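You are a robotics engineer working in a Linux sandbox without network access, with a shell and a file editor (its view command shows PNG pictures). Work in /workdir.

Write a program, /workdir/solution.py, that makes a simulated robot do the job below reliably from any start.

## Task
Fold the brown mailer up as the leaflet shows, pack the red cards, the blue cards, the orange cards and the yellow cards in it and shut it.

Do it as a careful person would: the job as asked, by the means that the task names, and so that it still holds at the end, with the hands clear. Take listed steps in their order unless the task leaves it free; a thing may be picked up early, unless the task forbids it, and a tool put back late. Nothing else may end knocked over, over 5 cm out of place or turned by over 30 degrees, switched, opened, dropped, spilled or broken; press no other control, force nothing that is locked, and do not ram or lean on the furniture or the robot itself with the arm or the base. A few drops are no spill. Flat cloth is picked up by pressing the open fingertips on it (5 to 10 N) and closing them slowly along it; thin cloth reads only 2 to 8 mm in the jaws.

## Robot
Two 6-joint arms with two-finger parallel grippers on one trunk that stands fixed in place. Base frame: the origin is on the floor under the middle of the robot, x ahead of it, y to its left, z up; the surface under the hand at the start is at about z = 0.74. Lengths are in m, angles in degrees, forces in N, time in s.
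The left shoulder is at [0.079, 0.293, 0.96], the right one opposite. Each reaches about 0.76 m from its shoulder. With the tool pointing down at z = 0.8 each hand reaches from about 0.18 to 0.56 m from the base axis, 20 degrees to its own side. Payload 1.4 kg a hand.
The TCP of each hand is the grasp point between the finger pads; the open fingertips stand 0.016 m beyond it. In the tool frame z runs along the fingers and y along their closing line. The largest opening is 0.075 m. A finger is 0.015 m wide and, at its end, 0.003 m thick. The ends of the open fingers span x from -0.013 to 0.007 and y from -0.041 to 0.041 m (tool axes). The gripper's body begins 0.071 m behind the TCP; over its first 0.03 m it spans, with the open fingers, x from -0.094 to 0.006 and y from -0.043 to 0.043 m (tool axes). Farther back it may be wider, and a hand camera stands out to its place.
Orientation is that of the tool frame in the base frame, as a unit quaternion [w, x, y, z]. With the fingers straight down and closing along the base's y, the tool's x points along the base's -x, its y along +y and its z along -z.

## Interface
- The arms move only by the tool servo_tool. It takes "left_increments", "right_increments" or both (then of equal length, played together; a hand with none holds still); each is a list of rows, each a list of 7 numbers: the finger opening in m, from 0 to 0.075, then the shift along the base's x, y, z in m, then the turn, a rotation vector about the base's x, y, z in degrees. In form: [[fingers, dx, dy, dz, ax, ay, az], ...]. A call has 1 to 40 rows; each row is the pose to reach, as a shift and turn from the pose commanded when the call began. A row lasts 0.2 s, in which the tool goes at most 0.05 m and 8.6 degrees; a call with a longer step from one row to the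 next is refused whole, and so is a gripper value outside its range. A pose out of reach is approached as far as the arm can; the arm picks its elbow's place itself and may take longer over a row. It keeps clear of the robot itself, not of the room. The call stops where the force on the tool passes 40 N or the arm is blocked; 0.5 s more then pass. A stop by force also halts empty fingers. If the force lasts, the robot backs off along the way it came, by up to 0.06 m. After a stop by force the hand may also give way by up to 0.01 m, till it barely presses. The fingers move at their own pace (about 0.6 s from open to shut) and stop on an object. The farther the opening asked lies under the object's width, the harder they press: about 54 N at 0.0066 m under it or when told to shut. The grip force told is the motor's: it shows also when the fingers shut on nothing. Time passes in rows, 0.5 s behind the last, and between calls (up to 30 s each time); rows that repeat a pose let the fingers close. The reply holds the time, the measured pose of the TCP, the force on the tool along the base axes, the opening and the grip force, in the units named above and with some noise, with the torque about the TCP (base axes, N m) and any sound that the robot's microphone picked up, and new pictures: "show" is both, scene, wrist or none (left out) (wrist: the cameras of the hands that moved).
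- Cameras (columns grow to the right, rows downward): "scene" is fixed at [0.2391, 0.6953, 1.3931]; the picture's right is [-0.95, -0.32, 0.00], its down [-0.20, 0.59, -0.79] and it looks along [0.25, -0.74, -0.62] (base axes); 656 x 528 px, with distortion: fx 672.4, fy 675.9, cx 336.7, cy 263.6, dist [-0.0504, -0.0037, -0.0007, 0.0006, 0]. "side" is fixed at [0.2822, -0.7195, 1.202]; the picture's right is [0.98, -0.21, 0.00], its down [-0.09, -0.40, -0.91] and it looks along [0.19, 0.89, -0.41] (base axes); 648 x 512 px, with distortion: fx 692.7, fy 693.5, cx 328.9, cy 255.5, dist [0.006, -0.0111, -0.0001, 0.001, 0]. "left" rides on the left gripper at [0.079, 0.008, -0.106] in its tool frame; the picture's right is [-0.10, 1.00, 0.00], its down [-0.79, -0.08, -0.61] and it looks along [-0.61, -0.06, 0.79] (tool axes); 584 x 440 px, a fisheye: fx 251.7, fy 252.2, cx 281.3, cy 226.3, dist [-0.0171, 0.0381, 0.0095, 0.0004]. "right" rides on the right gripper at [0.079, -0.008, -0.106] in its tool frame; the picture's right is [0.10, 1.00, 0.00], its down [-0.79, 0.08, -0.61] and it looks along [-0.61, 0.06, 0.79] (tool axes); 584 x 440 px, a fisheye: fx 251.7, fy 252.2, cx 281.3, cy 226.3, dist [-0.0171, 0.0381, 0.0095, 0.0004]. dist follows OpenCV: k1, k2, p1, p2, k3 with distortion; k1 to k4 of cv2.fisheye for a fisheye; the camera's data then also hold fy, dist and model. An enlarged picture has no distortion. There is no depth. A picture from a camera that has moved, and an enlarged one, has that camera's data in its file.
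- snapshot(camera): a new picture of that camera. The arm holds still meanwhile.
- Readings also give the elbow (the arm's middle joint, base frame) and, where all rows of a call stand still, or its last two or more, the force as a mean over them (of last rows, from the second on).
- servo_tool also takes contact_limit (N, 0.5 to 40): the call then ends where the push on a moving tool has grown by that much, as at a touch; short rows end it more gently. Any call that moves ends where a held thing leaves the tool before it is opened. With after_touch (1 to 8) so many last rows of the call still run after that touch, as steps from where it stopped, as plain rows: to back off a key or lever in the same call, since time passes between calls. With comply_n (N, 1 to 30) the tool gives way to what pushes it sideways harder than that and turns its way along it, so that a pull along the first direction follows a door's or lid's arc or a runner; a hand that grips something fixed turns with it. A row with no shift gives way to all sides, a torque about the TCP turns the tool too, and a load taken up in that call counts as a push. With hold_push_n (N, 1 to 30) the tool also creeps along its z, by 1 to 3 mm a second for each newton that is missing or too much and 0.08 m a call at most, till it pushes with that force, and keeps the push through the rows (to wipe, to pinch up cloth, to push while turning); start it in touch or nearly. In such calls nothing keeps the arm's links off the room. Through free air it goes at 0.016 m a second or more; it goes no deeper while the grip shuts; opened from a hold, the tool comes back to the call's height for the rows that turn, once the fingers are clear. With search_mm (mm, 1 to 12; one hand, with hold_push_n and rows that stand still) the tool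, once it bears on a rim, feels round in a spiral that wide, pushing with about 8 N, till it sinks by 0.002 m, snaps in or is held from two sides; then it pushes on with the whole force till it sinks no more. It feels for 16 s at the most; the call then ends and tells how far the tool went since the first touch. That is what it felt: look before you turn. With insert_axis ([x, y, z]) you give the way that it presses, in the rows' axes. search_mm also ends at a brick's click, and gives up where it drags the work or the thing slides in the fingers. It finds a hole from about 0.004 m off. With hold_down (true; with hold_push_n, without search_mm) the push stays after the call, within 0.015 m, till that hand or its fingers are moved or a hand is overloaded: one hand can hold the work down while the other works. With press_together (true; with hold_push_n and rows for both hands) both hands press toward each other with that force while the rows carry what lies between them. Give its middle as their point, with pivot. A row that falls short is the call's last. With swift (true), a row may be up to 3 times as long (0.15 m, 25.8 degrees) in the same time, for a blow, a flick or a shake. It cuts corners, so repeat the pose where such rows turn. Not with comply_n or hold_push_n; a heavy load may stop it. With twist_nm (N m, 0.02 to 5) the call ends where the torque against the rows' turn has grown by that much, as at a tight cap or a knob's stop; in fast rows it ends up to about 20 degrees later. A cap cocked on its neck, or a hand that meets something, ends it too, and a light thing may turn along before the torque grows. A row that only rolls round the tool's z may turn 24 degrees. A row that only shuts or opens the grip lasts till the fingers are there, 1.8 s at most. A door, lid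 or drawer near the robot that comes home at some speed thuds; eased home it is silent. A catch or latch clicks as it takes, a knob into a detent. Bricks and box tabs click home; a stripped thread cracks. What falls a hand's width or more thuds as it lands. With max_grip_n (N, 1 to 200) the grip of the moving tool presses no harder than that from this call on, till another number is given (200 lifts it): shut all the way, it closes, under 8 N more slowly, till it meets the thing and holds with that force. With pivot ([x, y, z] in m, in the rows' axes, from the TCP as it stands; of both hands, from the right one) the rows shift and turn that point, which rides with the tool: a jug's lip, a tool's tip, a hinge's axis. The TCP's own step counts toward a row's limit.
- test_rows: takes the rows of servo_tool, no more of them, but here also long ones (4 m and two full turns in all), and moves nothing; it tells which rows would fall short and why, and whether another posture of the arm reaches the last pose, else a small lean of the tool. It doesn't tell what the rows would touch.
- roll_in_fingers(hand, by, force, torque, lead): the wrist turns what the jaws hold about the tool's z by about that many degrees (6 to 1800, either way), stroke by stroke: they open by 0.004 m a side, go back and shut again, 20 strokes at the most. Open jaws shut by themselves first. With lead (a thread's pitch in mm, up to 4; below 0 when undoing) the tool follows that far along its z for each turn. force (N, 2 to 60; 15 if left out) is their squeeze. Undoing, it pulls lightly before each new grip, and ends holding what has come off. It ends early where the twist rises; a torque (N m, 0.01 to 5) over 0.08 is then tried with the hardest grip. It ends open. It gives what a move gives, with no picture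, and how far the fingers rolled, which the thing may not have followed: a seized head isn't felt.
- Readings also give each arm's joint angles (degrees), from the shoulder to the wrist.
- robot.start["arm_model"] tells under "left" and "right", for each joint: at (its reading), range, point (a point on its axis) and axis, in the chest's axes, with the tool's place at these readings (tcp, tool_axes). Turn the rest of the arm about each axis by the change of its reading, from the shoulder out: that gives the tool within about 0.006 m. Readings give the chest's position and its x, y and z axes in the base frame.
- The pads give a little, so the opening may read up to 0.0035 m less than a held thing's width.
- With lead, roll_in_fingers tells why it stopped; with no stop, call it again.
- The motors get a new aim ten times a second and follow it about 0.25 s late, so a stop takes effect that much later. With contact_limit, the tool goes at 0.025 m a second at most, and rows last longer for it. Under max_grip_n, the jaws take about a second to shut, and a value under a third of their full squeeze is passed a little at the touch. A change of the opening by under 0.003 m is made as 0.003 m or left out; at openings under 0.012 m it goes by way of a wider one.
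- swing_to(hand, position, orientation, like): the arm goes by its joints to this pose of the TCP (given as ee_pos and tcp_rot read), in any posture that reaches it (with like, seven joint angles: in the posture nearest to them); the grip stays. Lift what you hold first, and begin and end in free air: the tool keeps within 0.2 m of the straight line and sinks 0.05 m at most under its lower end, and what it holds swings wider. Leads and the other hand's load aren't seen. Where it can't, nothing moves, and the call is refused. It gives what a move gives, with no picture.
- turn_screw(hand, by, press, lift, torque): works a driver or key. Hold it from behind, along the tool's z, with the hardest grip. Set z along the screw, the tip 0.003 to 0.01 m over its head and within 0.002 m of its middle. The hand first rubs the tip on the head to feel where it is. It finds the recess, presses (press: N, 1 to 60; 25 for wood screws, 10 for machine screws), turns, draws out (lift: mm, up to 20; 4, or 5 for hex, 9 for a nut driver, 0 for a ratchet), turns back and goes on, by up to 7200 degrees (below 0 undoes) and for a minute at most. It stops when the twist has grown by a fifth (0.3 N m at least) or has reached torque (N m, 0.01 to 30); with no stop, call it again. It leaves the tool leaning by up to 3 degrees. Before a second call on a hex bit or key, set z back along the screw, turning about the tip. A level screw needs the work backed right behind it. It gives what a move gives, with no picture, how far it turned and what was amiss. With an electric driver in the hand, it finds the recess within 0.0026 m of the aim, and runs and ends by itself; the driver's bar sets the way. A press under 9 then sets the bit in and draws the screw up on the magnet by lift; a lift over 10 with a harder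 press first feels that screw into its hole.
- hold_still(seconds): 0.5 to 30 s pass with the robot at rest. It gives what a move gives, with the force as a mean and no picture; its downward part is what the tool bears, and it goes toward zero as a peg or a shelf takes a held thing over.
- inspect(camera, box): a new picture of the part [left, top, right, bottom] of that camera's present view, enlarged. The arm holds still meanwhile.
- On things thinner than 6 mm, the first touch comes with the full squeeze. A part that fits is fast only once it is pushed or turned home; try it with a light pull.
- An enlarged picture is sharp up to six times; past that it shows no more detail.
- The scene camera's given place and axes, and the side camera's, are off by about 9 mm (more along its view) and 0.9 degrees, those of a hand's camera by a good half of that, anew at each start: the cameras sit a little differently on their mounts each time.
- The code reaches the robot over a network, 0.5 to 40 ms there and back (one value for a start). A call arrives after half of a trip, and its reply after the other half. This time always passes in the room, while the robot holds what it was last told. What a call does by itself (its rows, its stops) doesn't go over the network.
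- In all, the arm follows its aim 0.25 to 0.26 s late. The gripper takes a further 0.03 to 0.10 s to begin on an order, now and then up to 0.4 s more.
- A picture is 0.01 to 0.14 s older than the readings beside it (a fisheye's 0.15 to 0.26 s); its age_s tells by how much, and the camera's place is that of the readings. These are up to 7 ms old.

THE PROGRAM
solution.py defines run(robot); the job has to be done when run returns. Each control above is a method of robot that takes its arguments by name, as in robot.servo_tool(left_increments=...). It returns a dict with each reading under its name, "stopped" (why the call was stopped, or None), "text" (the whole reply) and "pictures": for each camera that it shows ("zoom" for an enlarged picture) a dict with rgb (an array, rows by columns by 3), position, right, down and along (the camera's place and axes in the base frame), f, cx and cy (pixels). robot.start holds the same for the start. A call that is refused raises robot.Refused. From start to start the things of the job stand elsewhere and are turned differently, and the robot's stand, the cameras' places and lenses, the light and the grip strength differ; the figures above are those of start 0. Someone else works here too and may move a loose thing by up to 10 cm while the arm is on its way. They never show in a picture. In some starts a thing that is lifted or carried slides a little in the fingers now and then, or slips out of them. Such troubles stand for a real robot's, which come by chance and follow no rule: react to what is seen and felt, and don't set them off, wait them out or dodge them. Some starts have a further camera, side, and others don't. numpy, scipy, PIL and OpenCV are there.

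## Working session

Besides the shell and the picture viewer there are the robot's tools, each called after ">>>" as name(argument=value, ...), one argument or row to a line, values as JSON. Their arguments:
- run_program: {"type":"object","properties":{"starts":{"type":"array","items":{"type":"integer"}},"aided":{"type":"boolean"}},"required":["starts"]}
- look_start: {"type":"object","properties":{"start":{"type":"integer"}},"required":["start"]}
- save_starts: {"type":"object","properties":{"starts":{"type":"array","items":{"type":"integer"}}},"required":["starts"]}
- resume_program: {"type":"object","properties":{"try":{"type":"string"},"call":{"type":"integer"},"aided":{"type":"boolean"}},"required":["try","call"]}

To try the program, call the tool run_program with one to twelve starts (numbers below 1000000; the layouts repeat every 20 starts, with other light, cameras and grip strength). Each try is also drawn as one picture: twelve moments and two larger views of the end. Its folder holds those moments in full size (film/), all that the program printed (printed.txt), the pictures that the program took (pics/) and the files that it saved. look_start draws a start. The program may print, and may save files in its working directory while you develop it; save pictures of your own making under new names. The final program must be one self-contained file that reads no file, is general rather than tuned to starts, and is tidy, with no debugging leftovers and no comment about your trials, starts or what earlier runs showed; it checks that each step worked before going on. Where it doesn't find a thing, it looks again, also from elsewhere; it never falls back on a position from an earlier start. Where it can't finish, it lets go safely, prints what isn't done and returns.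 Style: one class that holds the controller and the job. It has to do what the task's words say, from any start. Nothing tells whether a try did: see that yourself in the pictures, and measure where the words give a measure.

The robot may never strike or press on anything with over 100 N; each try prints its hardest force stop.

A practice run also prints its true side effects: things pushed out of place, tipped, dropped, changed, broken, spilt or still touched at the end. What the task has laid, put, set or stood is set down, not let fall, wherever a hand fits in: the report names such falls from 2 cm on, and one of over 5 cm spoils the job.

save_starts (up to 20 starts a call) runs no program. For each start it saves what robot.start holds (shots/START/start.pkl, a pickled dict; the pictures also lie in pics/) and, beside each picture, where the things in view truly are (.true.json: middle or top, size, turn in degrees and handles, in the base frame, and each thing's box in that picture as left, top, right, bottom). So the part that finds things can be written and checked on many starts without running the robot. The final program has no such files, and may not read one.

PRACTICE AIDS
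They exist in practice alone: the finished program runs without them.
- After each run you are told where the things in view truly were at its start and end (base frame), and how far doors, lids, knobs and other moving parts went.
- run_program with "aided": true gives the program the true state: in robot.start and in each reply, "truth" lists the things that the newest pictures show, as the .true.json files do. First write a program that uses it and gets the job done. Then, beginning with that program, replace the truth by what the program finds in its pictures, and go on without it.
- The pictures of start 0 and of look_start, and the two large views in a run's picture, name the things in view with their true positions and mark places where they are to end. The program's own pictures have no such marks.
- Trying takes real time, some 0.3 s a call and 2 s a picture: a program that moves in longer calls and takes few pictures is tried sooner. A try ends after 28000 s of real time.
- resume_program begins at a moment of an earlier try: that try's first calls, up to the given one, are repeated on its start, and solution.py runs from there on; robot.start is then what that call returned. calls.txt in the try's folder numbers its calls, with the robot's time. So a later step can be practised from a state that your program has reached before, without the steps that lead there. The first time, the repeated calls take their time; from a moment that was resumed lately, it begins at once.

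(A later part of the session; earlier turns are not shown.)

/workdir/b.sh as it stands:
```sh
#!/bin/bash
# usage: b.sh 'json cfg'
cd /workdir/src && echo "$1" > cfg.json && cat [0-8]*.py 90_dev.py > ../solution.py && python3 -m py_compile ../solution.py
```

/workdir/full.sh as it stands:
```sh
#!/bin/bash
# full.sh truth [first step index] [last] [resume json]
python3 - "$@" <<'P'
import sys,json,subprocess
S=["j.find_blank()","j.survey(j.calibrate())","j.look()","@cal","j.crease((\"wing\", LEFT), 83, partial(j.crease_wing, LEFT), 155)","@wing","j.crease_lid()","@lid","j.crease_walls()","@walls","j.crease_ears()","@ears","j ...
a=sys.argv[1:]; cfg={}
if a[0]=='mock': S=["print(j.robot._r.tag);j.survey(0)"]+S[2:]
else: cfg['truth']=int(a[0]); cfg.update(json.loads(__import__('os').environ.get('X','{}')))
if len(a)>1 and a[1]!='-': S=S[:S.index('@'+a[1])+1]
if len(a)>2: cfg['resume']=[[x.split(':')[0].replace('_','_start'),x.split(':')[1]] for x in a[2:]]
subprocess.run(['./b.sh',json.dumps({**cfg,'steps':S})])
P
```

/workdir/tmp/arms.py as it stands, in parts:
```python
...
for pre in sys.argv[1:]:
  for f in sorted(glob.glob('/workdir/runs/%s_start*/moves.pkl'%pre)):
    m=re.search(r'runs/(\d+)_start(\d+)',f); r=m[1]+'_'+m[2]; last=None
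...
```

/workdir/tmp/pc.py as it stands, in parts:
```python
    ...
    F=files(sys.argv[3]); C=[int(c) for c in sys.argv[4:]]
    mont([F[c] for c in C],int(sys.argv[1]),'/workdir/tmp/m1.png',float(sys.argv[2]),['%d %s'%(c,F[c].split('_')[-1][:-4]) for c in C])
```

View /workdir/runs/125_start284/film.png

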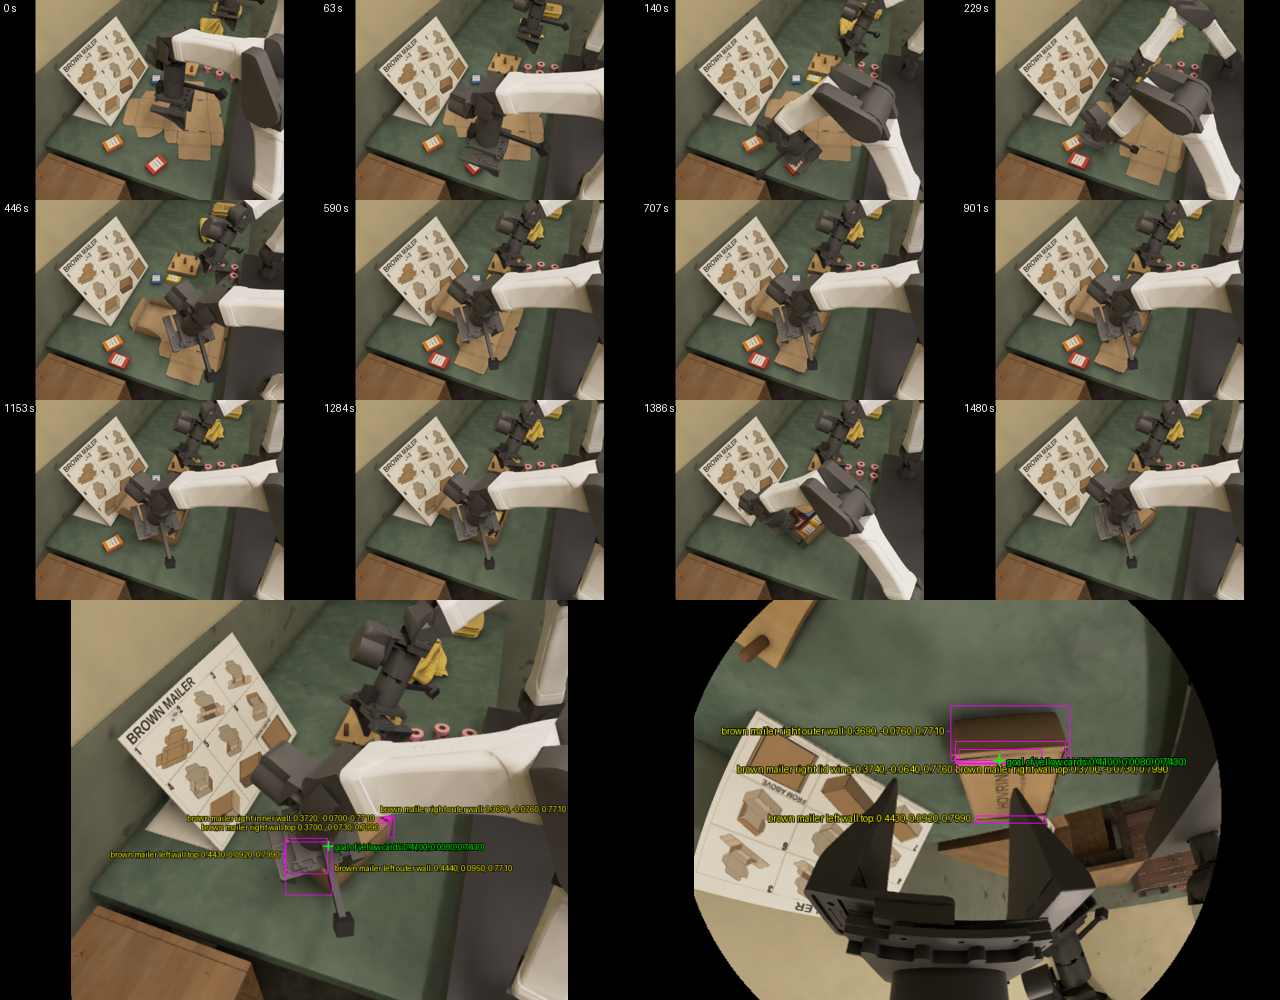

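```bash
cd /workdir && ls runs/125_start284/pics | tail -6; tail -5 runs/125_start284/calls.txt | cut -c1-200; cat > tmp/ends.py <<'EOF'
import sys,glob,cv2,numpy as np,os
tiles=[]
for d in sorted(glob.glob('/workdir/runs/%s_start*'%sys.argv[1])):
    row=[]
    for cam in ('left','right'):
        f=sorted(glob.glob(d+'/pics/*_%s.png'%cam),key=lambda x:int(os.path.basename(x).split('_')[0]))[-1]
        im=cv2.imread(f); h,w=im.shape[:2]
        c=im[70:290,150:440].astype(float); c=np.clip(c*130/np.percentile(c,80),0,255).astype(np.uint8)
        row.append(c)
    t=np.hstack(row); cv2.putText(t,d.split('start')[-1],(4,18),0,0.6,(255,255,255),2); tiles.append(t)
while len(tiles)%3: tiles.append(tiles[0]*0)
cv2.imwrite('/workdir/tmp/m1.png',np.vstack([np.hstack(tiles[i:i+3]) for i in range(0,len(tiles),3)]))
EOF
python3 tmp/ends.py 125
```

```text
786_left.json
786_left.png
787_right.json
787_right.png
788_scene.json
788_scene.png
741 1478.0 s hold_still
742 1480.4 s servo_tool
743 1480.4 s snapshot
744 1480.4 s snapshot
745 1480.5 s snapshot
```

View /workdir/tmp/m1.png

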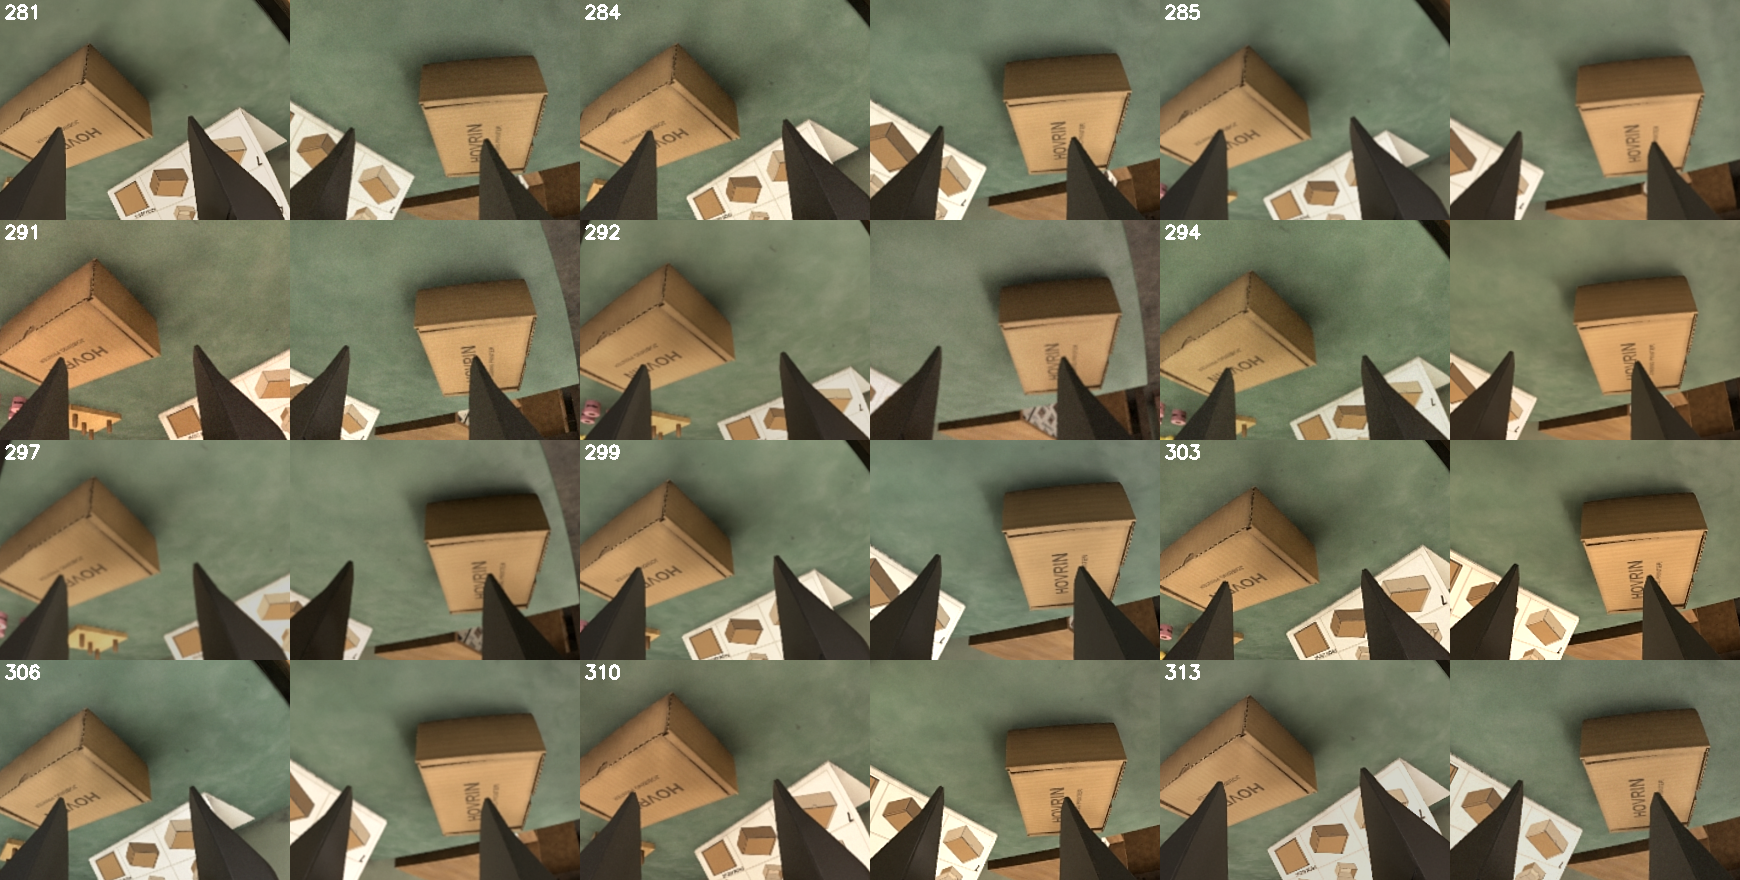

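```bash
cd /workdir && a=$(grep -n "^def panel_poses" solution.py | cut -d: -f1); b=$(grep -n "^class Setback" solution.py | cut -d: -f1); sed -n "$((a+7)),${b}p" solution.py
```

```text
def rim(outline, step=5):
    """Points along an outline, and the outward direction at each."""
    points, normals = [], []
    for a, b in zip(outline, np.roll(outline, -1, 0)):
        count = max(1, round(np.linalg.norm(b - a) / step))
        normal = unit([b[1] - a[1], a[0] - b[0]])
        points += [a + (b - a) * (i + 0.5) / count for i in range(count)]
        normals += [-normal if inside(outline, ((a + b) / 2 + normal)[None])[0] else normal] * count
    return np.c_[points, np.zeros(len(points))], np.c_[normals, np.zeros(len(points))]


RIM, RIM_OUT = map(np.concatenate, zip(*(rim(p.outline) for p in PANELS.values())))
RIM_PANEL = np.concatenate([[i] * len(rim(p.outline)[0]) for i, p in enumerate(PANELS.values())])


def frames(box, angles):
    poses = panel_poses(angles)
    return box @ np.array([poses[name] for name in PANELS])


def carried(poses, P):
    return np.einsum('nij,nj->ni', poses[:, :3, :3], P) + poses[:, :3, 3]


def first_hit(poses, eye, P, own):
    """How far behind each point the ray from the eye meets a panel other than the point's own."""
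    behind = np.full(len(P), np.inf)
    for i, (T, panel) in enumerate(zip(poses, PANELS.values())):
        e, Q = apply(inv(T), eye), apply(inv(T), P)
        t = e[2] / (e[2] - Q[:, 2] + 1e-9)
        hit = e + t[:, None] * (Q - e)
        within = ((hit[:, :2] > panel.outline.min(0)) & (hit[:, :2] < panel.outline.max(0))).all(1)
        near = np.flatnonzero((own != i) & (t > 0) & within)
        near = near[inside(panel.outline, hit[near])]
        behind[near] = np.minimum(behind[near], (t[near] - 1) * np.linalg.norm(Q[near] - e, axis=1))
    return behind


def visible_rim(poses, eye, panels):
    """Of these panels' faces toward the eye, the rim points that show: their numbers and flat coordinates."""
    index = np.flatnonzero(np.isin(RIM_PANEL, panels))
    own = RIM_PANEL[index]
    T = poses[own]
    facing = ((eye - carried(T, RIM[index])) * T[:, :3, 2]).sum(1) / np.linalg.norm(eye - carried(T, RIM[index]), axis=1)
    flat = RIM[index] + HALF * np.sign(facing)[:, None] * W
    shows = (np.abs(facing) > 0.15) & (first_hit(poses, eye, carried(T, flat - 3.5 * RIM_OUT[index]), own) > 0)
    for beyond in (1, 3):
        shows &= first_hit(poses, eye, carried(T, RIM[index] + beyond * RIM_OUT[index]), own) > 2.5
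    return index[shows], flat[shows]


def project(picture, P):
    """The pixels of points in the camera's frame."""
    fisheye = picture.get('model') == 'fisheye'
    radius = np.hypot(P[..., 0], P[..., 1]) + 1e-9
    angle = np.minimum(np.arctan2(radius, P[..., 2]), 1.4 if fisheye else 0.85)
    t = angle if fisheye else np.tan(angle)
    t = t * np.polyval([*list(picture.get('dist', []))[:4 if fisheye else 2][::-1], 1], t * t)
    focal = picture['f'], picture.get('fy', picture['f'])
    return P[..., :2] * (t / radius)[..., None] * focal + (picture['cx'], picture['cy'])


def sample(image, pixels):
    return cv2.remap(image, np.float32(pixels), None, cv2.INTER_LINEAR).astype(np.float32)


def camera_pose(picture):
    axes = Rotation.from_matrix(np.c_[picture['right'], picture['down'], picture['along']])
    return pose(axes.as_matrix(), 1000 * np.array(picture['position']))


def materials(picture):
    """A picture's masks of card, table and paper and of the packs' colours, and its shade and hue.
    The green table top tells the camera's colour cast; glare makes colours paler."""
    r, g, b = cv2.GaussianBlur(picture['rgb'].astype(np.float32), (0, 0), 0.7).transpose(2, 0, 1)
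    red, yellow = (r - g) / (r + g + 8), (g - b) / (g + b + 8)
    top = sample(np.dstack([red, yellow, g]), project(picture, apply(inv(camera_pose(picture)), WORKTOP)))
    green = top[(top[..., 0] < 0.005) & (np.abs(top[..., 1] - 0.1) < 0.055) & (top[..., 2] > 50)] - GREEN
    cast = np.median(np.r_[green, np.zeros((100, 3))], 0).astype(np.float32)
    red, yellow = red - cast[0], yellow - cast[1]
    glare, bright = np.clip((r - 215) / 30, 0, 1), g > np.clip(135 + 1.3 * cast[2], 130, 200)
    lemon = (red > -0.04 * glare) & (red < 0.16) & (yellow > np.maximum(0.19, 0.22 + 0.9 * red + glare * (red - 0.08)))
    orange = (red > np.where(r > 140, 0.16 - 0.1 * glare, 0.24)) & (yellow > np.maximum(0.85 * red, 0.26 - 0.05 * glare)) & ~lemon
    masks = dict(card=(red > 0.02) & (red < 0.24) & (yellow > 0.09) & (yellow < 0.22 + 0.9 * red) & (r > 25) & ~orange,
                 table=(red < 0.005) & (yellow > 0.02) & (yellow - red > 0.1) & (g > 25) & (r < 225),
                 paper=(np.abs(red - 0.02) < 0.05) & (np.abs(yellow - 0.03) < 0.06) & bright,
                 red=(red > 0.2) & (yellow < 0.65 * red), orange=orange, yellow=lemon,
                 blue=(red < -0.05) & (yellow < -0.04))
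    return {'shade': np.dstack([np.log(r + 12), 1.5 * red]), **{name: np.uint8(mask) for name, mask in masks.items()}}


def pixels(view, P):
    return project(view.picture, apply(inv(view.eye), P))


def from_above(view, material, height):
    """A material's mask on the map's grid, at a height over the table."""
    return sample(view.maps[material], pixels(view, GRID + height * W))


def edge_evidence(view, poses, reach, panels=range(len(PANELS)), outline=0.0):
    """Searches the picture across each visible rim point for the end of a plain card face. Gives the
    points' numbers and flat coordinates, their pixels and normals, and the evidence in half pixels."""
    index, flat = visible_rim(poses, view.eye[:3, 3], panels)
    T, out = poses[RIM_PANEL[index]], RIM_OUT[index]
    at, along, beyond = (pixels(view, carried(T, flat + d)) for d in (0, np.cross(out, W), out))
    normal = (along - at)[:, ::-1] * (1, -1)
    normal *= (np.sign((normal * (beyond - at)).sum(1)) / (np.linalg.norm(normal, axis=1) + 1e-9))[:, None]
    lines = at[:, None] + np.arange(-reach - 7, reach + 1.1, 0.5)[:, None] * normal[:, None]
    if not len(at):
        return index, flat, at, normal, np.zeros((0, 4 * reach + 1))
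    shade, card, table = (sample(view.maps[name], lines) for name in ('shade', 'card', 'table'))
    step = np.linalg.norm(shade[:, 4:] - shade[:, :-4], axis=2)
    rough = np.max([step[:, i:i - 12] for i in range(7)], 0)
    evidence = np.tanh(np.maximum(0, step[:, 12:] - 1.2 * rough - 0.02) / 0.2)
    evidence = np.maximum(evidence, outline * card[:, 10:-6] * table[:, 16:])
    return index, flat, at, normal, (evidence - 0.3) * card[:, 8:-8] - 0.5 * table[:, 8:-8]


def support(views, box, angles, reach=1, **options):
    """For each rim point that the views should show, how well they do."""
    poses = frames(box, angles)
    return np.concatenate([edge_evidence(view, poses, reach, **options)[4].max(1) for view in views])


def agreement(views, box, angles):
    """The share of the mailer's edges that the views show, less much for each that has bare table in its place."""
    evidence = support(views, box, angles, outline=OUTLINE)
    return ((evidence > 0.2).sum() - 6 * (evidence < -0.4).sum()) / max(1, len(evidence))


def nudged(T, x):
    return T @ pose(rot(np.radians(x[3:])), x[:3])


def refine(views, box, angles, play, loose, reaches):
    """Fits the mailer's place, the crease angles in `loose` and the cameras' poses to the pictures' edges.
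    `play` and `loose` tell how far each may be off; gives all three anew."""
    spread = np.r_[play, list(loose.values()), np.ravel([np.repeat(view.play, 3) for view in views])]
    first = 3 + len(loose)

    def state(x):
        x = x * spread
        return (nudged(box, np.r_[x[:2], 0, 0, 0, x[2]]), {**angles, **{n: angles.get(n, 0) + d for n, d in zip(loose, x[3:])}},
                [view._replace(eye=nudged(view.eye, d)) for view, d in zip(views, x[first:].reshape(-1, 6))])

    def offsets(x, matches):
        *mailer, seen = state(x)
        poses = frames(*mailer)
        return np.concatenate([((pixels(view, carried(poses[own], flat)) - target) * normal).sum(1)
                               for view, (own, flat, target, normal) in zip(seen, matches)])

    x = np.zeros(len(spread))
    for reach in reaches:
        *mailer, seen = state(x)
        matches = []
        for view in seen:
            index, flat, at, normal, evidence = edge_evidence(view, frames(*mailer), reach)
            shifts = np.linspace(-reach, reach, evidence.shape[1])
            peak = shifts[(evidence - 0.3 * np.abs(shifts) / reach).argmax(1)]
            weights = np.maximum(0, evidence) ** 2 * (np.abs(shifts - peak[:, None]) <= 1.5)
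            good = weights.max(1) > 0.01
            target = at[good] + normal[good] * (weights[good] @ shifts / weights[good].sum(1))[:, None]
            matches.append((RIM_PANEL[index[good]], flat[good], target, normal[good]))
        error = offsets(x, matches)
        J = np.array([offsets(x + d, matches) - error for d in 1e-4 * np.eye(len(x))]).T / 1e-4
        step, scale = np.zeros(len(x)), max(0.7, reach / 4)
        for _ in range(6):
            weights = 0.4 / scale ** 2 / (1 + ((error + J @ step) / scale) ** 2) ** 1.5
            step = -np.linalg.solve(J.T @ (J * weights[:, None]) + np.eye(len(x)), J.T @ (weights * error) + x)
        x += step
    return state(x)


def footprint(outlines):
    """A mask on the map's grid of what the hulls of these sets of points cover."""
    mask = np.zeros(GRID.shape[:2], np.uint8)
    for outline in outlines:
        cells = (np.asarray(outline)[:, 1::-1] - GRID[0, 0, 1::-1]) / CELL
        cv2.fillConvexPoly(mask, cv2.convexHull(np.int32(np.round(16 * cells))), 1, shift=4)
    return mask


def panel_corners(box, angles):
    return [apply(T, np.c_[p.outline, np.zeros(len(p.outline))]) for T, p in zip(frames(box, angles), PANELS.values())]


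def grown(mask, by):
    """The mask grown by so many mm, or shrunk where that is below zero."""
    if by < 0:
        return ~grown(mask == 0, -by)
    return cv2.distanceTransform(np.uint8(mask == 0), cv2.DIST_L2, 5) <= by / CELL


def table_top(green):
    """The table on the map: the least area within a near and a left edge, square to each other, that holds the green."""
    def within_edges(R):
        cells, seen = GRID @ R, GRID[green & close] @ R
        return (cells[..., 0] >= seen[:, 0].min()) & (cells[..., 1] <= seen[:, 1].max())

    close = GRID[..., 0] < 720
    return min((within_edges(turn(W, a)) for a in np.arange(-10, 10, 0.5)), key=lambda table: table[close].sum())


def find_shape(views, box, angles, turns, within):
    """The mailer's rough place near the given one, from its shape against the table."""
    n = int(within / CELL)
    seen = [np.pad(from_above(view, 'card', 2) - from_above(view, 'table', 2), n) for view in views]
    best = -np.inf, None
    for angle in turns:
        turned, scores = nudged(box, [0, 0, 0, 0, 0, angle]), 0
        for view, image in zip(views, seen):
            eye, corners = view.eye[:3, 3], panel_corners(turned, angles)
            shape = footprint([eye + (P - eye) * (eye[2] - TABLE - 2) / np.maximum(eye[2] - P[:, 2:], 30) for P in corners])
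            template = 0.4 * shape + 0.6 * (shape > grown(shape, -28)) - (grown(shape, 28) > shape)
            scores = scores + cv2.matchTemplate(image, np.float32(template), cv2.TM_CCORR)
        if scores.max() > best[0]:
            shift = CELL * (np.array(np.unravel_index(scores.argmax(), scores.shape)) - n)
            best = scores.max(), pose(np.eye(3), [*shift, 0]) @ turned
    return best[1]


def family(name):
    """The numbers of a panel and of all that hang on it."""
    return [list(PANELS).index(name)] + [i for child, p in PANELS.items() if p.parent == name for i in family(child)]


def scan_crease(views, box, angles, name):
    """The angle of a crease at which the pictures show its panels' edges best. The front wall and its
    flat ears are seen on edge, so there it counts for more if an edge is missing."""
    expected, doubt = angles.get(name, 0), 1.5 if name[0] == 'front ear' else 1
    tried = np.arange(min(expected - 45, -10), min(expected + 46, 96 if name == 'front' else 121), 2.5)
    evidence = (support(views, box, {**angles, name: a}, 2, panels=family(name)) for a in tried)
    return tried[np.argmax([np.minimum(e, doubt * e).sum() for e in evidence] - 0.03 * np.abs(tried - expected))]


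def pack_corners(T, margin=0):
    return apply(T, (PACK + margin) * [(x, y, z) for z in (1, -1) for x, y in ((1, 1), (1, -1), (-1, -1), (-1, 1))])


def covered(packs, margin=0):
    return grown(footprint(map(pack_corners, packs)), margin)


def pack_pixels(views, colour, T):
    """Of the pixels that a pack at that pose covers: how many have its colour, its label's, and a wrong one."""
    counts = np.zeros(3)
    for view in views:
        hull = cv2.convexHull(np.float32(pixels(view, pack_corners(T))))[:, 0]
        low = np.maximum(np.int32(hull.min(0)) - 2, 0)
        window = np.s_[low[1]:max(0, int(hull[:, 1].max()) + 3), low[0]:max(0, int(hull[:, 0].max()) + 3)]
        part = {name: image[window] for name, image in view.maps.items()}
        wrong = 0.3 * part['card'] + sum(part[name] for name in ('table', *COLOURS) if name != colour)
        if wrong.size:
            mask = cv2.fillConvexPoly(np.zeros(wrong.shape, np.uint8), np.int32(16 * (hull - low)), 255, cv2.LINE_AA, 4) / 255
            counts += [(mask * image).sum() for image in (part[colour], part['paper'], wrong)]
    return counts


def find_pack(views, colour, where, stances=STANCES[:1]):
    """The pose of the pack of that colour within a mask of the map, or None. In doubt it lies flat."""
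    tint, label = (sum(from_above(view, name, 18) for view in views) for name in (colour, 'paper'))
    tint, label = cv2.GaussianBlur(tint, (0, 0), 4), cv2.GaussianBlur(label, (0, 0), 2.5)
    likely = where * (0.4 * tint + np.minimum(tint, label))
    spot = GRID[np.unravel_index(likely.argmax(), likely.shape)]

    def fit(stance, start):
        def at(x):
            return pose(turn(W, 2 * x[2]) @ R, spot + [x[0], x[1], np.abs(R[2]) @ PACK])

        R = rot(np.radians(stance))
        best = minimize(lambda x: pack_pixels(views, colour, at(x)) @ (-1, -0.7, 1), start, method='Nelder-Mead',
                        options=dict(initial_simplex=start + np.r_[np.zeros((1, 3)), 7 * np.eye(3)], xatol=0.2, fatol=2))
        return best.fun * (0.85 if any(stance) else 1), at(best.x)

    _, T = min((fit(stance, start) for stance in stances for start in np.outer([0, 30, 60], W)), key=lambda found: found[0])
    tint, label, wrong = pack_pixels(views, colour, T)
    return T if tint > max(100, 1.2 * wrong, 0.4 * label) else None


def on_map(image, P):
    cells = np.clip(np.round((P[..., :2] - GRID[0, 0, :2]) / CELL).astype(int), 0, np.array(image.shape) - 1)
    return image[cells[..., 0], cells[..., 1]]


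class Setback(Exception):
```

```bash
cd /workdir && a=$(grep -n "def against" solution.py | cut -d: -f1); b=$(grep -n "# ---- Holding" solution.py | cut -d: -f1); sed -n "$((a+8)),$((a+170))p" solution.py
```

```text
    # ---- Seeing ----

    def posture(self, s):
        """The joint angles, with the gears' backlash on the side that they last moved from."""
        return self.joints(s) - BACKLASH * self.drive[s][1] / JOINT_LAG

    def eye(self, s, q):
        return nudged(self.stand @ self.chain(s, q + self.slack(s, q))[0] @ self.mount[s], self.trim[s][6:])

    def picture(self, camera):
        picture = self.robot.snapshot(camera=camera)['pictures'][camera]
        return View(picture, materials(picture), camera_pose(picture), (9, 0.9))

    def view(self, s):
        return self.picture(HAND[s])._replace(eye=self.eye(s, self.posture(s)), play=(0.7, 0.2))

    def lookout(self, s, x, y, height, *tilt):
        R = lean(s, *tilt)
        return Way(pose(R, [x, np.clip(self.box[1, 3], -40, 40) + s * y, TABLE + height] - R @ TIP), 75, np.zeros(3))

    def tour(self, lookouts):
        """Takes each hand's camera round the lookouts; gives the hand, its posture and the view of each."""
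        shots = []
        self.move({s: self.lookout(s, *lookouts[-1]) for s in HAND})
        for s in HAND:
            for place in lookouts:
                self.move({s: self.lookout(s, *place)}, speed=160, rest=1)
                shots.append((s, self.posture(s), self.view(s)))
        return shots

    def fit_arms(self, sights):
        """Sets the joints' offsets, the cameras' mounts, the trunk's stand and the blank's place so that
        each posture puts its camera where its picture of the blank was taken from."""
        box, spread = self.box, np.r_[12, 12, 1.2, 5, 0.5, 1, np.tile([1, 1, 1, 2, 2, 2, 4, 4, 5, 0.5, 0.5, 0.5], 2)]

        def errors(x):
            y = x * spread
            self.box = nudged(box, [*y[:2], 0, 0, 0, y[2]])
            self.stand = hinge([*y[4:6], 0], np.array([380, 0, TABLE]), np.radians(1)) @ pose(np.eye(3), y[3] * W)
            self.trim = dict(zip(HAND, y[6:].reshape(2, 12)))
            gaps = [self.mount[s] @ inv(self.box @ seen) @ self.eye(s, q) @ inv(self.mount[s]) for s, q, seen in sights]
            return np.r_[np.ravel([np.r_[D[:3, 3], 3 * np.degrees(rotvec(D[:3, :3]))] for D in gaps]) / 0.6, x]

        fit = least_squares(errors, np.zeros(len(spread)), loss='soft_l1', f_scale=2, max_nfev=15)
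        return 0.6 * np.linalg.norm(errors(fit.x)[:6 * len(sights)]) / np.sqrt(1 + 6 * len(sights))

    def sight(self, view, search):
        """The view with its camera where the flat blank's edges put it, or None if they do not show."""
        if search:
            seen = find_shape([view], self.box, {}, np.arange(-9, 10, 3), 60)
            view = view._replace(eye=self.box @ inv(seen) @ view.eye)
        view, = refine([view._replace(play=(15, 3))], self.box, {}, (0.01,) * 3, {}, REACHES if search else REACHES[2:])[2]
        evidence = support([view], self.box, {})
        return view if (evidence > 0.2).sum() > max(120, 3 * (evidence < -0.15).sum()) else None

    def find_blank(self):
        """Finds the flat blank with the fixed cameras, which are each some centimetres off; gives the scene
        camera's pose in its frame."""
        views = [self.picture(camera) for camera in ('scene', 'side') if camera in self.robot.start['pictures']]
        rough = find_shape(views, pose(np.eye(3), [330, 0, TABLE + HALF]), {}, np.arange(-45, 46, 3), 220)
        seen = [find_shape([view], rough, {}, np.arange(-9, 10, 3), 80) for view in views]
        box, _, (scene,) = refine(views[:1], seen[0], {}, (10, 10, 3), {}, REACHES)
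        self.box = blend(box, seen[-1], 0.4)
        return inv(box) @ scene.eye

    def calibrate(self):
        """The arms lie some degrees from their readings: measures that against the flat blank, which
        has to lie still meanwhile. Gives the views that it took."""
        for _ in range(4):
            scene = self.find_blank()
            shots = self.tour(LOOKOUTS)
            still = agreement([self.picture('scene')._replace(eye=self.box @ scene)], self.box, {})
            if still < 0.1:
                continue
            for search in (True, False):
                views = [self.sight(view._replace(eye=self.eye(s, q)), search) for s, q, view in shots]
                sights = [(s, q, inv(self.box) @ view.eye) for (s, q, _), view in zip(shots, views) if view]
                error = self.fit_arms(sights)
            if error < 1.5 and all(sum(hand == s for hand, *_ in sights) > 6 for s in HAND):
                self.scene = self.box @ scene
                return [view._replace(eye=self.eye(s, q)) for s, q, view in shots]
        raise Setback('the flat blank is not to be seen')

    def survey(self, views):
        """Maps the table, the packs, and how high the other things stand."""
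        green, paper = (sum(from_above(view, name, 0) for view in views) for name in ('table', 'paper'))
        self.table = table_top(grown(grown(green >= 7, -8), 12))
        self.ground = 60 * grown(grown(green < 2, -44), 48)
        self.find_packs(views)
        loose = grown(footprint(panel_corners(self.box, {}) + [pack_corners(T) for T in self.packs.values()]), 12)
        hidden = (green < 2) & ~loose & (GRID[..., 0] > GRID[self.table][:, 0].min() + 20)
        other = grown(grown(hidden, -8), 8) & grown(self.table, -10)
        leaflet = 1.9 * CELL * np.cumsum(other & (paper >= 2) & (GRID[..., 0] > 550), 0)
        self.ground = np.max([36 * other, 60 * grown(other, -12), leaflet * grown(grown(leaflet, -20), 32),
                              125 * (GRID[..., 0] < 175)], 0)
        self.choose_stations()

    def choose_stations(self):
        """The lid is creased near the robot, the back wall where the table bears all of the base, the front wall
        where it bears a finger beyond that, and the rest far out; all with room for packs on both sides."""
        x, y, _ = GRID[self.table].T
        abreast = np.abs(x - 480) < 40
        left, right = y[abreast].max(), y[abreast & (y < -150) & (self.ground[self.table] > 0)].max(initial=y.min())
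        middle = np.clip(np.clip(right + 320, left - 284, left - 256), -52, 80)
        self.edge = x[np.abs(y - middle) < 20].min()
        ahead = 275, np.clip(self.edge + 90, 275, 360), np.clip(self.edge + 176, 395, 460), 395
        self.near, self.borne, self.inland, self.far = (pose(np.eye(3), [x, middle, TABLE + HALF]) for x in ahead)
        self.station = self.near

    def find_packs(self, views, colours=COLOURS, within=150):
        """Finds packs on the table, each near where it was last if that is known. Tells whether all were seen."""
        seen = True
        for colour in (colour for colour in colours if colour not in self.packed):
            near = covered([self.packs[colour]], within) if colour in self.packs else True
            T = find_pack(views, colour, self.table & (self.ground == 0) & near)
            if T is None:
                seen = False
            else:
                self.packs[colour] = T
        return seen

    def match(self, views, box, angles, creases):
        """The mailer's place and crease angles near the expected ones, and how well the views bear them out."""
        angles = {**angles, **self.locked}
        box, _, views = refine(views, box, angles, (8, 8, 3), {}, REACHES[1:6])
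        for name in creases:
            angles[name] = scan_crease(views, box, angles, name)
        loose = {name: 3.0 for name in angles if name not in self.locked}
        box, angles, views = refine(views, box, angles, (3, 3, 1), loose, REACHES[3:])
        return Fit(agreement(views, box, angles), box, angles)

    def look(self, *creases, hands=HAND):
        """Finds the mailer and the packs anew, and measures the creases named."""
        for ahead in (0, 80):
            self.park(*hands, ahead=ahead)
            views = [self.view(s) for s in hands] + [self.picture('scene')._replace(eye=self.scene, play=(1, 0.1))]
            fit = self.match(views, self.box, self.angles, creases)
            for undone in (0, 1, 0.5):
                if fit.score < 0.75 * self.last_fit.score:
                    angles = {name: a + undone * (self.last_fit.angles.get(name, 0) - a) for name, a in self.angles.items()}
                    other = self.match(views, find_shape(views, self.box, angles, np.arange(-36, 37, 3), 140), angles, creases)
                    fit = other if other.score > fit.score + 0.03 else fit
            if np.linalg.norm((fit.box - self.box)[:2, 3]) > 15:
                fit = self.match(views, fit.box, fit.angles, creases)
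            if fit.score > 0.15:
                self.last_fit, self.box, self.angles = fit, fit.box, dict(fit.angles)
                self.find_packs(views)
                return
            creases = self.loose_creases()
        raise Setback('the mailer is not to be seen')

    def loose_creases(self):
        return [name for name in PANELS if name in self.angles and name not in self.locked]

    # ---- Packs ----

    def obstacles(self, but):
        """Maps of how high things stand within reach of a finger and of the hand's bulk, without one pack."""
        things = panel_corners(self.box, self.angles) + [pack_corners(T) for colour, T in self.packs.items() if colour != but]
        heights = np.max([self.ground] + [footprint([P]) * (P[:, 2].max() - TABLE) for P in things], 0)
        return [TABLE + cv2.dilate(heights, cv2.getStructuringElement(cv2.MORPH_ELLIPSE, (n, n))) for n in (3, 13)]
```

```bash
cd /workdir && a=$(grep -n "def against" solution.py | cut -d: -f1); b=$(grep -n "# ---- Holding" solution.py | cut -d: -f1); sed -n "$((a+171)),${b}p" solution.py
```

```text
    def passable(self, s, ways, obstacles):
        """Whether the arm can go through the way points with its hand clear of things."""
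        poses = [blend(a.pose, b.pose, t) for a, b in zip([self.goal[s]] + ways, ways) for t in (1 / 3, 2 / 3, 1)]
        fingers = finger_points(ways[-1].grip)[::3]
        for T in poses[::-1]:
            F, B = apply(T, fingers), apply(T, BULK[:, :3])
            if (F[:, 2] < on_map(obstacles[0], F)).any() or (B[:, 2] - BULK[:, 3] < on_map(obstacles[1], B) + 5).any():
                return False
        q, (low, high) = self.joints(s), self.arm[s]['range'].T
        for T in poses:
            q, reached = self.solve(s, T, q)
            if not reached or (np.minimum(q - low, high - q) < JOINT_MARGIN).any():
                return False
        return True

    def side_of(self, T):
        return LEFT if T[1, 3] > self.station[1, 3] else RIGHT

    def nearer_hand(self):
        return LEFT if self.box[1, 3] > 0 else RIGHT

    def grasp(self, s, T, tilt, grip=59.0):
        """The way point with the fingers astride a pack, leaning along it."""
        R = T[:3, :3] @ lean(s, 0, tilt)
        return Way(pose(R, apply(T, 3 * W) - R @ (TIP - 6 * W)), grip, np.zeros(3))

    def reach(self, s, T, tilt):
        grasp = self.grasp(s, T, tilt)
        return self.route(s, self.shifted(grasp, LOW * W), 150) + [grasp]

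    def grasps(self, T, tilts, obstacles):
        """The hands, the pack's poses (it is the same after half a turn) and the tilts that would do."""
        for s in (self.side_of(T), -self.side_of(T)):
            for tilt in tilts:
                for held in sorted((T, nudged(T, 180 * np.r_[0, 0, 0, W])), key=lambda T: -T[0, 0] + s * T[1, 0]):
                    if self.passable(s, self.reach(s, held, tilt), obstacles):
                        yield s, held, tilt

    def busy(self):
        """Where the blank and the hands need the table while the mailer is folded."""
        x, y = self.inland[:2, 3]
        zones = ((200, x + 73, -228, 228), (360, 420, -262, 262), (200, x + 120, -158, 158), (200, 600, -155, 0),
                 (200, 800, -120, 120))
        sweep = [P for t in np.linspace(0, 1, 5) for P in panel_corners(blend(self.box, self.station, t), self.angles)]
        return footprint([[(a, y + b) for a in zone[:2] for b in zone[2:]] for zone in zones] + sweep) > 0

    def spots(self, s, taken, toward):
        """Poses for a pack on the free table: near a point, and turned so that the hand can lean outward."""
        nearest = 360 if len(self.built()) < 2 else 280
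        free = grown(self.table, -4) & ~grown(taken | grown(self.ground, 4), 6) & (GRID[..., 0] > nearest)
        tight = sum(grown(self.ground, margin) for margin in (14, 18, 22))
        outline = PACK * [(x, y, 0) for x in np.linspace(-1, 1, 7) for y in np.linspace(-1, 1, 5)]
        places, found = GRID[::2, ::2][free[::2, ::2]] + PACK[2] * W, []
        for swing in range(-30, 91, 15):
            R = turn(W, -s * swing)
            fit = places[on_map(free, places[:, None] + outline @ R.T).all(1)]
            cost = np.linalg.norm(fit[:, :2] - toward, axis=1) + 0.3 * abs(swing) + np.maximum(0, fit[:, 0] - 580 + abs(swing))
            cost += 12 * on_map(tight, fit[:, None] + outline @ R.T).max(1)
            found += [(cost[i], pose(R, fit[i])) for i in np.argsort(cost)[:150:6]]
        return [P for _, P in sorted(found, key=lambda spot: spot[0])]

    def pick(self, colour, s, held, tilt):
        """Tells whether the pack was still there and is now in the fingers."""
        self.make_room(s)
        *ways, above, _ = self.reach(s, held, tilt)
        self.move({s: ways + [self.raised(above, 62)]}, speed=160, rest=1)
        if not self.find_packs([self.view(s)], [colour], 40):
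            return False
        T = self.packs[colour]
        T = T if T[:3, 0] @ held[:3, 0] > 0 else nudged(T, 180 * np.r_[0, 0, 0, W])
        obstacles = self.obstacles(colour)
        grasps = [self.grasp(s, T, tilt, grip) for grip in (74, 66, 59)]
        clear = [way for way in grasps if self.passable(s, [self.shifted(way, 18 * W), way], obstacles)]
        if not clear and np.linalg.norm(apply(T, 30 * U) - apply(held, 30 * U)) > 12:
            return False
        grasp = (clear + grasps[-1:])[0]
        self.move({s: [self.goal[s]._replace(grip=grasp.grip), self.shifted(grasp, 18 * W)]}, speed=80, rest=1)
        self.settle(s, 2)
        self.move({s: grasp}, speed=50, rest=1)
        self.settle(s, 2.5)
        if self.lag(s)[2] > -9:
            self.move({s: grasp._replace(grip=0)}, speed=400, rest=6, max_grip_n=12)
        if self.holds_pack(s):
            self.move({s: self.shifted(self.goal[s], LOW * W)}, speed=60)
            return True
        self.move({s: [grasp] * 4 + [self.shifted(grasp, 30 * W)]}, speed=100, max_grip_n=200)
        return False

    def holds_pack(self, s):
        return 38 < self.opening(s) < 52

    def carrying_height(self, start, end):
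        """A pack is carried low, so that it would not fall far, unless something stands on its track."""
        track = footprint([np.r_[pack_corners(start, -12), pack_corners(end, -12)]]) > footprint([pack_corners(start)])
        return HIGH if (self.ground[track] > 20).any() else LOW

    def set_down(self, s, carry, down):
        """Carries a pack through the way points and lays it down; if something is in its way, lays it back
        where it was. Tells whether it got there."""
        start = self.goal[s]
        carry = [self.shifted(start, max(0, (carry[0].pose - start.pose)[2, 3]) * W)] + carry
        self.move({s: carry}, speed=100, rest=1)
        free = self.settle(s) < 12
        if not free:
            self.move({s: carry[::-1] + [start]}, speed=100, rest=1)
            down = [self.shifted(start, -LOW * W)]
        held = self.holds_pack(s)
        if held:
            self.move({s: down + [self.shifted(down[-1], push=-1.5 * W)]}, speed=40, rest=1)
        self.let_go(s)
        return free and held

    def let_go(self, s):
        free = self.shifted(self.goal[s], grip=52)
        self.move({s: free}, speed=400, rest=3, max_grip_n=200)
        self.move({s: drawn_back(free, 70)}, speed=70)

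    def shifts(self, colour, taken, rise, toward=None):
        """How a pack can be carried, that high, off the taken part of the table: toward a point, or else not far."""
        obstacles = self.obstacles(colour)
        taken = taken | covered([T for name, T in self.packs.items() if name != colour], 8)
        for s, held, tilt in islice(self.grasps(self.packs[colour], TILTS, obstacles), 3):
            reach, spots = self.reach(s, held, tilt), self.spots(s, taken, toward or held[:2, 3])
            for spot in (spot for spot in spots if self.carrying_height(held, spot) <= rise):
                down = self.grasp(s, spot, tilt)
                ways = [self.shifted(down, rise * W), self.shifted(down, 10 * W), down]
                if self.passable(s, [*reach, self.shifted(reach[-1], rise * W), *ways, drawn_back(down, 70)], obstacles):
                    yield Shift(colour, s, held, tilt, spot, [way._replace(grip=0) for way in ways])

    def shift_pack(self, colour, s, held, tilt, spot, ways):
        if self.pick(colour, s, held, tilt) and self.set_down(s, ways[:-1], ways[-1:]):
            self.packs[colour] = spot
        else:
            self.lay_flat(colour)

    def move_pack(self, colour, *where):
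        """Carries a pack off the taken part of the table, or else draws it into the open. Tells whether there was a way."""
        for shift in self.shifts(colour, *where):
            self.shift_pack(*shift)
            return True
        obstacles = self.obstacles(colour)
        return not any(self.grasps(self.packs[colour], TILTS, obstacles)) and self.drag_pack(colour, obstacles)

    def touch(self, s, T, tilt, beyond, rise=0.0):
        """The way point with the fingertip's lowest corner on a pack, that far beyond its middle."""
        R = lean(s, *tilt)
        return Way(pose(R, T[:3, 3] + (beyond, 0, PACK[2] + rise) - R @ (TIP - np.clip(R[2] * (15, 5, 0), -6, 6))), 0)

    def reach_over(self, s, T, how):
        return self.route(s, self.touch(s, T, *how, 10), 150)

    def touches(self, s, colour, obstacles):
        """The tilts and spots that would do: first those tried least, near the middle, that do not stretch the arm."""
        def cost(how):
            elbow = np.degrees(self.solve(s, self.touch(s, T, *how).pose, self.joints(s))[0][2])
            return 20 * self.drags.count((colour, how[0])) - 2 * how[1] - min(elbow, 50)

        T, ways = self.packs[colour], product(DRAG_TILTS, (3, -5, -12))
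        return sorted((how for how in ways if self.passable(s, self.reach_over(s, T, how), obstacles)), key=cost)

    def plan_drag(self, s, colour, obstacles):
        """How to touch a pack and the pose that it can be drawn to, or None."""
        def distance(P):
            return np.linalg.norm(P[:2, 3] - self.handy(s))

        T = self.packs[colour]
        here, borne, touches = covered([T], 8), grown(self.table, -12), self.touches(s, colour, obstacles)
        goals = [nudged(T, [*far * turn(W, a)[0], 0, 0, 0]) for far in range(30, 210, 25) for a in range(0, 360, 10)]
        for goal in sorted(goals, key=distance)[:120]:
            track, heading = footprint([np.r_[pack_corners(T), pack_corners(goal)]]) > here, unit((goal - T)[:3, 3])
            if (obstacles[0][track] > TABLE).any() or not borne[covered([goal])].all():
                continue
            if distance(goal) > distance(T) - 40 and not any(self.grasps(goal, TILTS, obstacles)):
                continue
            for how in touches:
                stays_flat = (np.abs((how[1] * U + 11 * heading) @ T[:3, :3]) < PACK - 5).all()
                if stays_flat and self.passable(s, self.reach_over(s, T, how) + [self.touch(s, goal, *how, 10)], obstacles):
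                    return how, goal

    def drag_pack(self, colour, obstacles):
        """Looks closely at a pack that no hand can grasp, and draws it into the open. Tells whether there was a way."""
        s = self.side_of(self.packs[colour])
        plan = self.plan_drag(s, colour, obstacles)
        if not plan:
            return False
        self.make_room(s)
        above = self.touch(s, self.packs[colour], *plan[0], 10)
        self.move({s: self.route(s, self.raised(above, 55), 150)}, speed=160, rest=1)
        if self.find_packs([self.view(s)], [colour], 40):
            how, goal = self.plan_drag(s, colour, obstacles) or plan
            self.drags.append((colour, how[0]))
            height = 0 if how[0] == plan[0][0] else 150
            self.drag(s, self.touch(s, self.packs[colour], *how), self.touch(s, goal, *how), 5, height)
            self.packs[colour] = goal
        return True

    def drag(self, s, on, there, force, height):
        """Comes from a height, presses a fingertip on a pack and draws it along."""
        press = -force * W
        pull = press + 0.55 * force * unit((there.pose - on.pose)[:3, 3])
        self.move({s: self.route(s, self.shifted(on, 10 * W), height)}, speed=100, rest=1)
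        self.settle(s, 3)
        self.move({s: [on, on._replace(push=press), on._replace(push=pull), there._replace(push=pull)]}, speed=50, rest=1)
        if self.lag(s)[2] < 7:
            self.catch_up(s)
        self.move({s: [there._replace(push=press), there, there, self.shifted(there, 30 * W)]}, speed=50)

    def lay_flat(self, colour):
        """Looks for a pack that got away, and draws it over by its top if it stands on an edge."""
        for _ in range(3):
            views = []
            for ahead in (80, 0):
                self.park(*HAND, ahead=ahead)
                views += [self.view(s) for s in HAND]
            T = find_pack(views, colour, self.table & (self.ground == 0), STANCES)
            if T is None or T[2, 2] > 0.9:
                return
            s, obstacles, corners = self.side_of(T), self.obstacles(colour), pack_corners(T)
            top, normal = corners[corners[:, 2] > T[2, 3]].mean(0) - PACK[2] * W, unit(T[:3, 2] * (1, 1, 0))
            landing = min((top + 35 * normal, top - 35 * normal),
                          key=lambda P: 10 * on_map(obstacles[1], P) + np.linalg.norm(P[:2] - self.handy(s)))
            on, there = (pose(np.eye(3), top + t * (landing - top - 5 * W)) for t in (-0.15, 1.7))
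            for tilt in DRAG_TILTS:
                if self.passable(s, self.reach_over(s, on, (tilt, 0)) + [self.touch(s, there, tilt, 0, 10)], obstacles):
                    self.make_room(s)
                    self.drag(s, self.touch(s, on, tilt, 0), self.touch(s, there, tilt, 0), 3, 150)
                    break

    def handy(self, s):
        """Where a hand picks up best."""
        return 430, self.station[1, 3] + s * 200

    def lying_on(self, taken):
        """The packs that lie on a part of the table, the farthest first."""
        found = [colour for colour, T in self.packs.items() if (covered([T]) & grown(taken, -4)).any()]
        return sorted(found, key=lambda colour: -self.packs[colour][0, 3])

    def evict(self, taken, rise, but=None):
        """Moves one of the packs off a part of the table. Tells whether there was a way."""
        return any(self.move_pack(colour, taken, rise) for colour in self.lying_on(taken) if colour != but)

    def beside(self, colour, others):
        return [other for other in others if self.side_of(self.packs[other]) == self.side_of(self.packs[colour])]

    def leaves_room(self, shift, busy):
        """Whether the other packs on that side can be carried low off the busy part of the table afterward."""
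        packs, self.packs = self.packs, {**self.packs, shift.colour: shift.spot}
        taken = busy | covered([shift.spot], 12)
        room = all(any(self.shifts(colour, taken, LOW)) for colour in self.beside(shift.colour, self.lying_on(busy)))
        self.packs = packs
        return room

    def clear_table(self):
        """Moves the packs that lie in the way of the folding; where there is no room, first their neighbours."""
        for _ in range(10):
            busy = self.busy()
            crowding = self.lying_on(busy)
            neighbours = [colour for colour in self.packs if colour not in crowding and self.beside(colour, crowding)]
            shifts = (shift for colour in crowding + neighbours for shift in islice(self.shifts(colour, busy, LOW), 0, 120, 2))
            shift = next((shift for shift in shifts if self.leaves_room(shift, busy)), None)
            if shift:
                self.shift_pack(*shift)
            elif not (self.evict(busy, LOW) or self.evict(busy, HIGH)):
                return
            self.look()

    def look_inside(self):
        """Finds the packs in the box from above it."""
        s = self.nearer_hand()
        self.make_room(s)
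        self.move({s: self.route(s, self.way((-95, 0, 215), lean(s, 0, 16, 25), 75, self.mount[s][:3, 3]), 115)}, rest=1)
        view, floor = self.view(s), footprint(panel_corners(self.box, {})[:1]) > 0
        for colour in COLOURS:
            T = find_pack([view], colour, floor)
            if T is not None and on_map(floor, T[:3, 3]):
                self.packed[colour] = inv(self.box) @ T
                self.packs.pop(colour, None)
        self.park(*HAND)

    def pack(self, colour):
        """Lays a pack in its quarter of the box. Tells whether a hand could get at it."""
        u, side, roll = QUARTERS[colour]
        for s, held, tilt in self.grasps(self.packs[colour], PACKING_TILTS, self.obstacles(colour)):
            def at(u, v, rise, roll=roll):
                T = pose(turn(V, roll) @ turn(W, -s * 90), [u, v, HALF + PACK[2] * cos(roll) + PACK[1] * sin(abs(roll)) + rise])
                return self.grasp(s, self.box @ T, tilt, 0)

            rise = self.carrying_height(held, nudged(self.box, [0, s * 200, PACK[2], 0, 0, -s * 90]))
            carry = [at(0, s * 200, rise, 0), at(0, s * 165, HIGH, 0), at(u / 2, side * 41, 70), at(u, side * 41, 24)]
            if not (self.pick(colour, s, held, tilt) and self.set_down(s, carry, [at(u, side * 41, 4), at(u, side * 31 + 1, 0)])):
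                self.lay_flat(colour)
            self.look()
            self.look_inside()
            return True
        return False

    def misplaced(self):
        """The packs in the box that lie in the way of the next, the wings or the flap."""
        return [colour for colour, T in self.packed.items()
                if abs(T[0, 3] - QUARTERS[colour][0] - 4) > 11 or abs(QUARTERS[colour][1] * (T[1, 3] - 1) - 32) > 8]

    def tidy(self, colour):
        """Draws a pack in the box to its place."""
        u, s, roll = QUARTERS[colour]
        R = turn(V, roll) @ lean(s, 0, 26, 90)
        on, there = (self.way([*spot, HALF + 2 * PACK[2]], R, 0, CORNER) for spot in (self.packed[colour][:2, 3], (u, s * 33)))
        self.hold_wall(-s, 16)
        self.drag(s, on, there, 4, 115)
        self.lift_off(-s, slant=0)
        self.look()
        self.look_inside()

    # ---- Holding ----
```

```bash
cd /workdir && ./full.sh 0 - && cat src/cfg.json | cut -c1-400
```

```text
{"truth": 0, "steps": ["j.find_blank()", "j.survey(j.calibrate())", "j.look()", "@cal", "j.crease((\"wing\", LEFT), 83, partial(j.crease_wing, LEFT), 155)", "@wing", "j.crease_lid()", "@lid", "j.crease_walls()", "@walls", "j.crease_ears()", "@ears", "j.build_sides([RIGHT])", "@side1", "j.build_sides([LEFT])", "@side2", "j.pack_all()", "@packed", "j.close_box()", "@end"]}
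```

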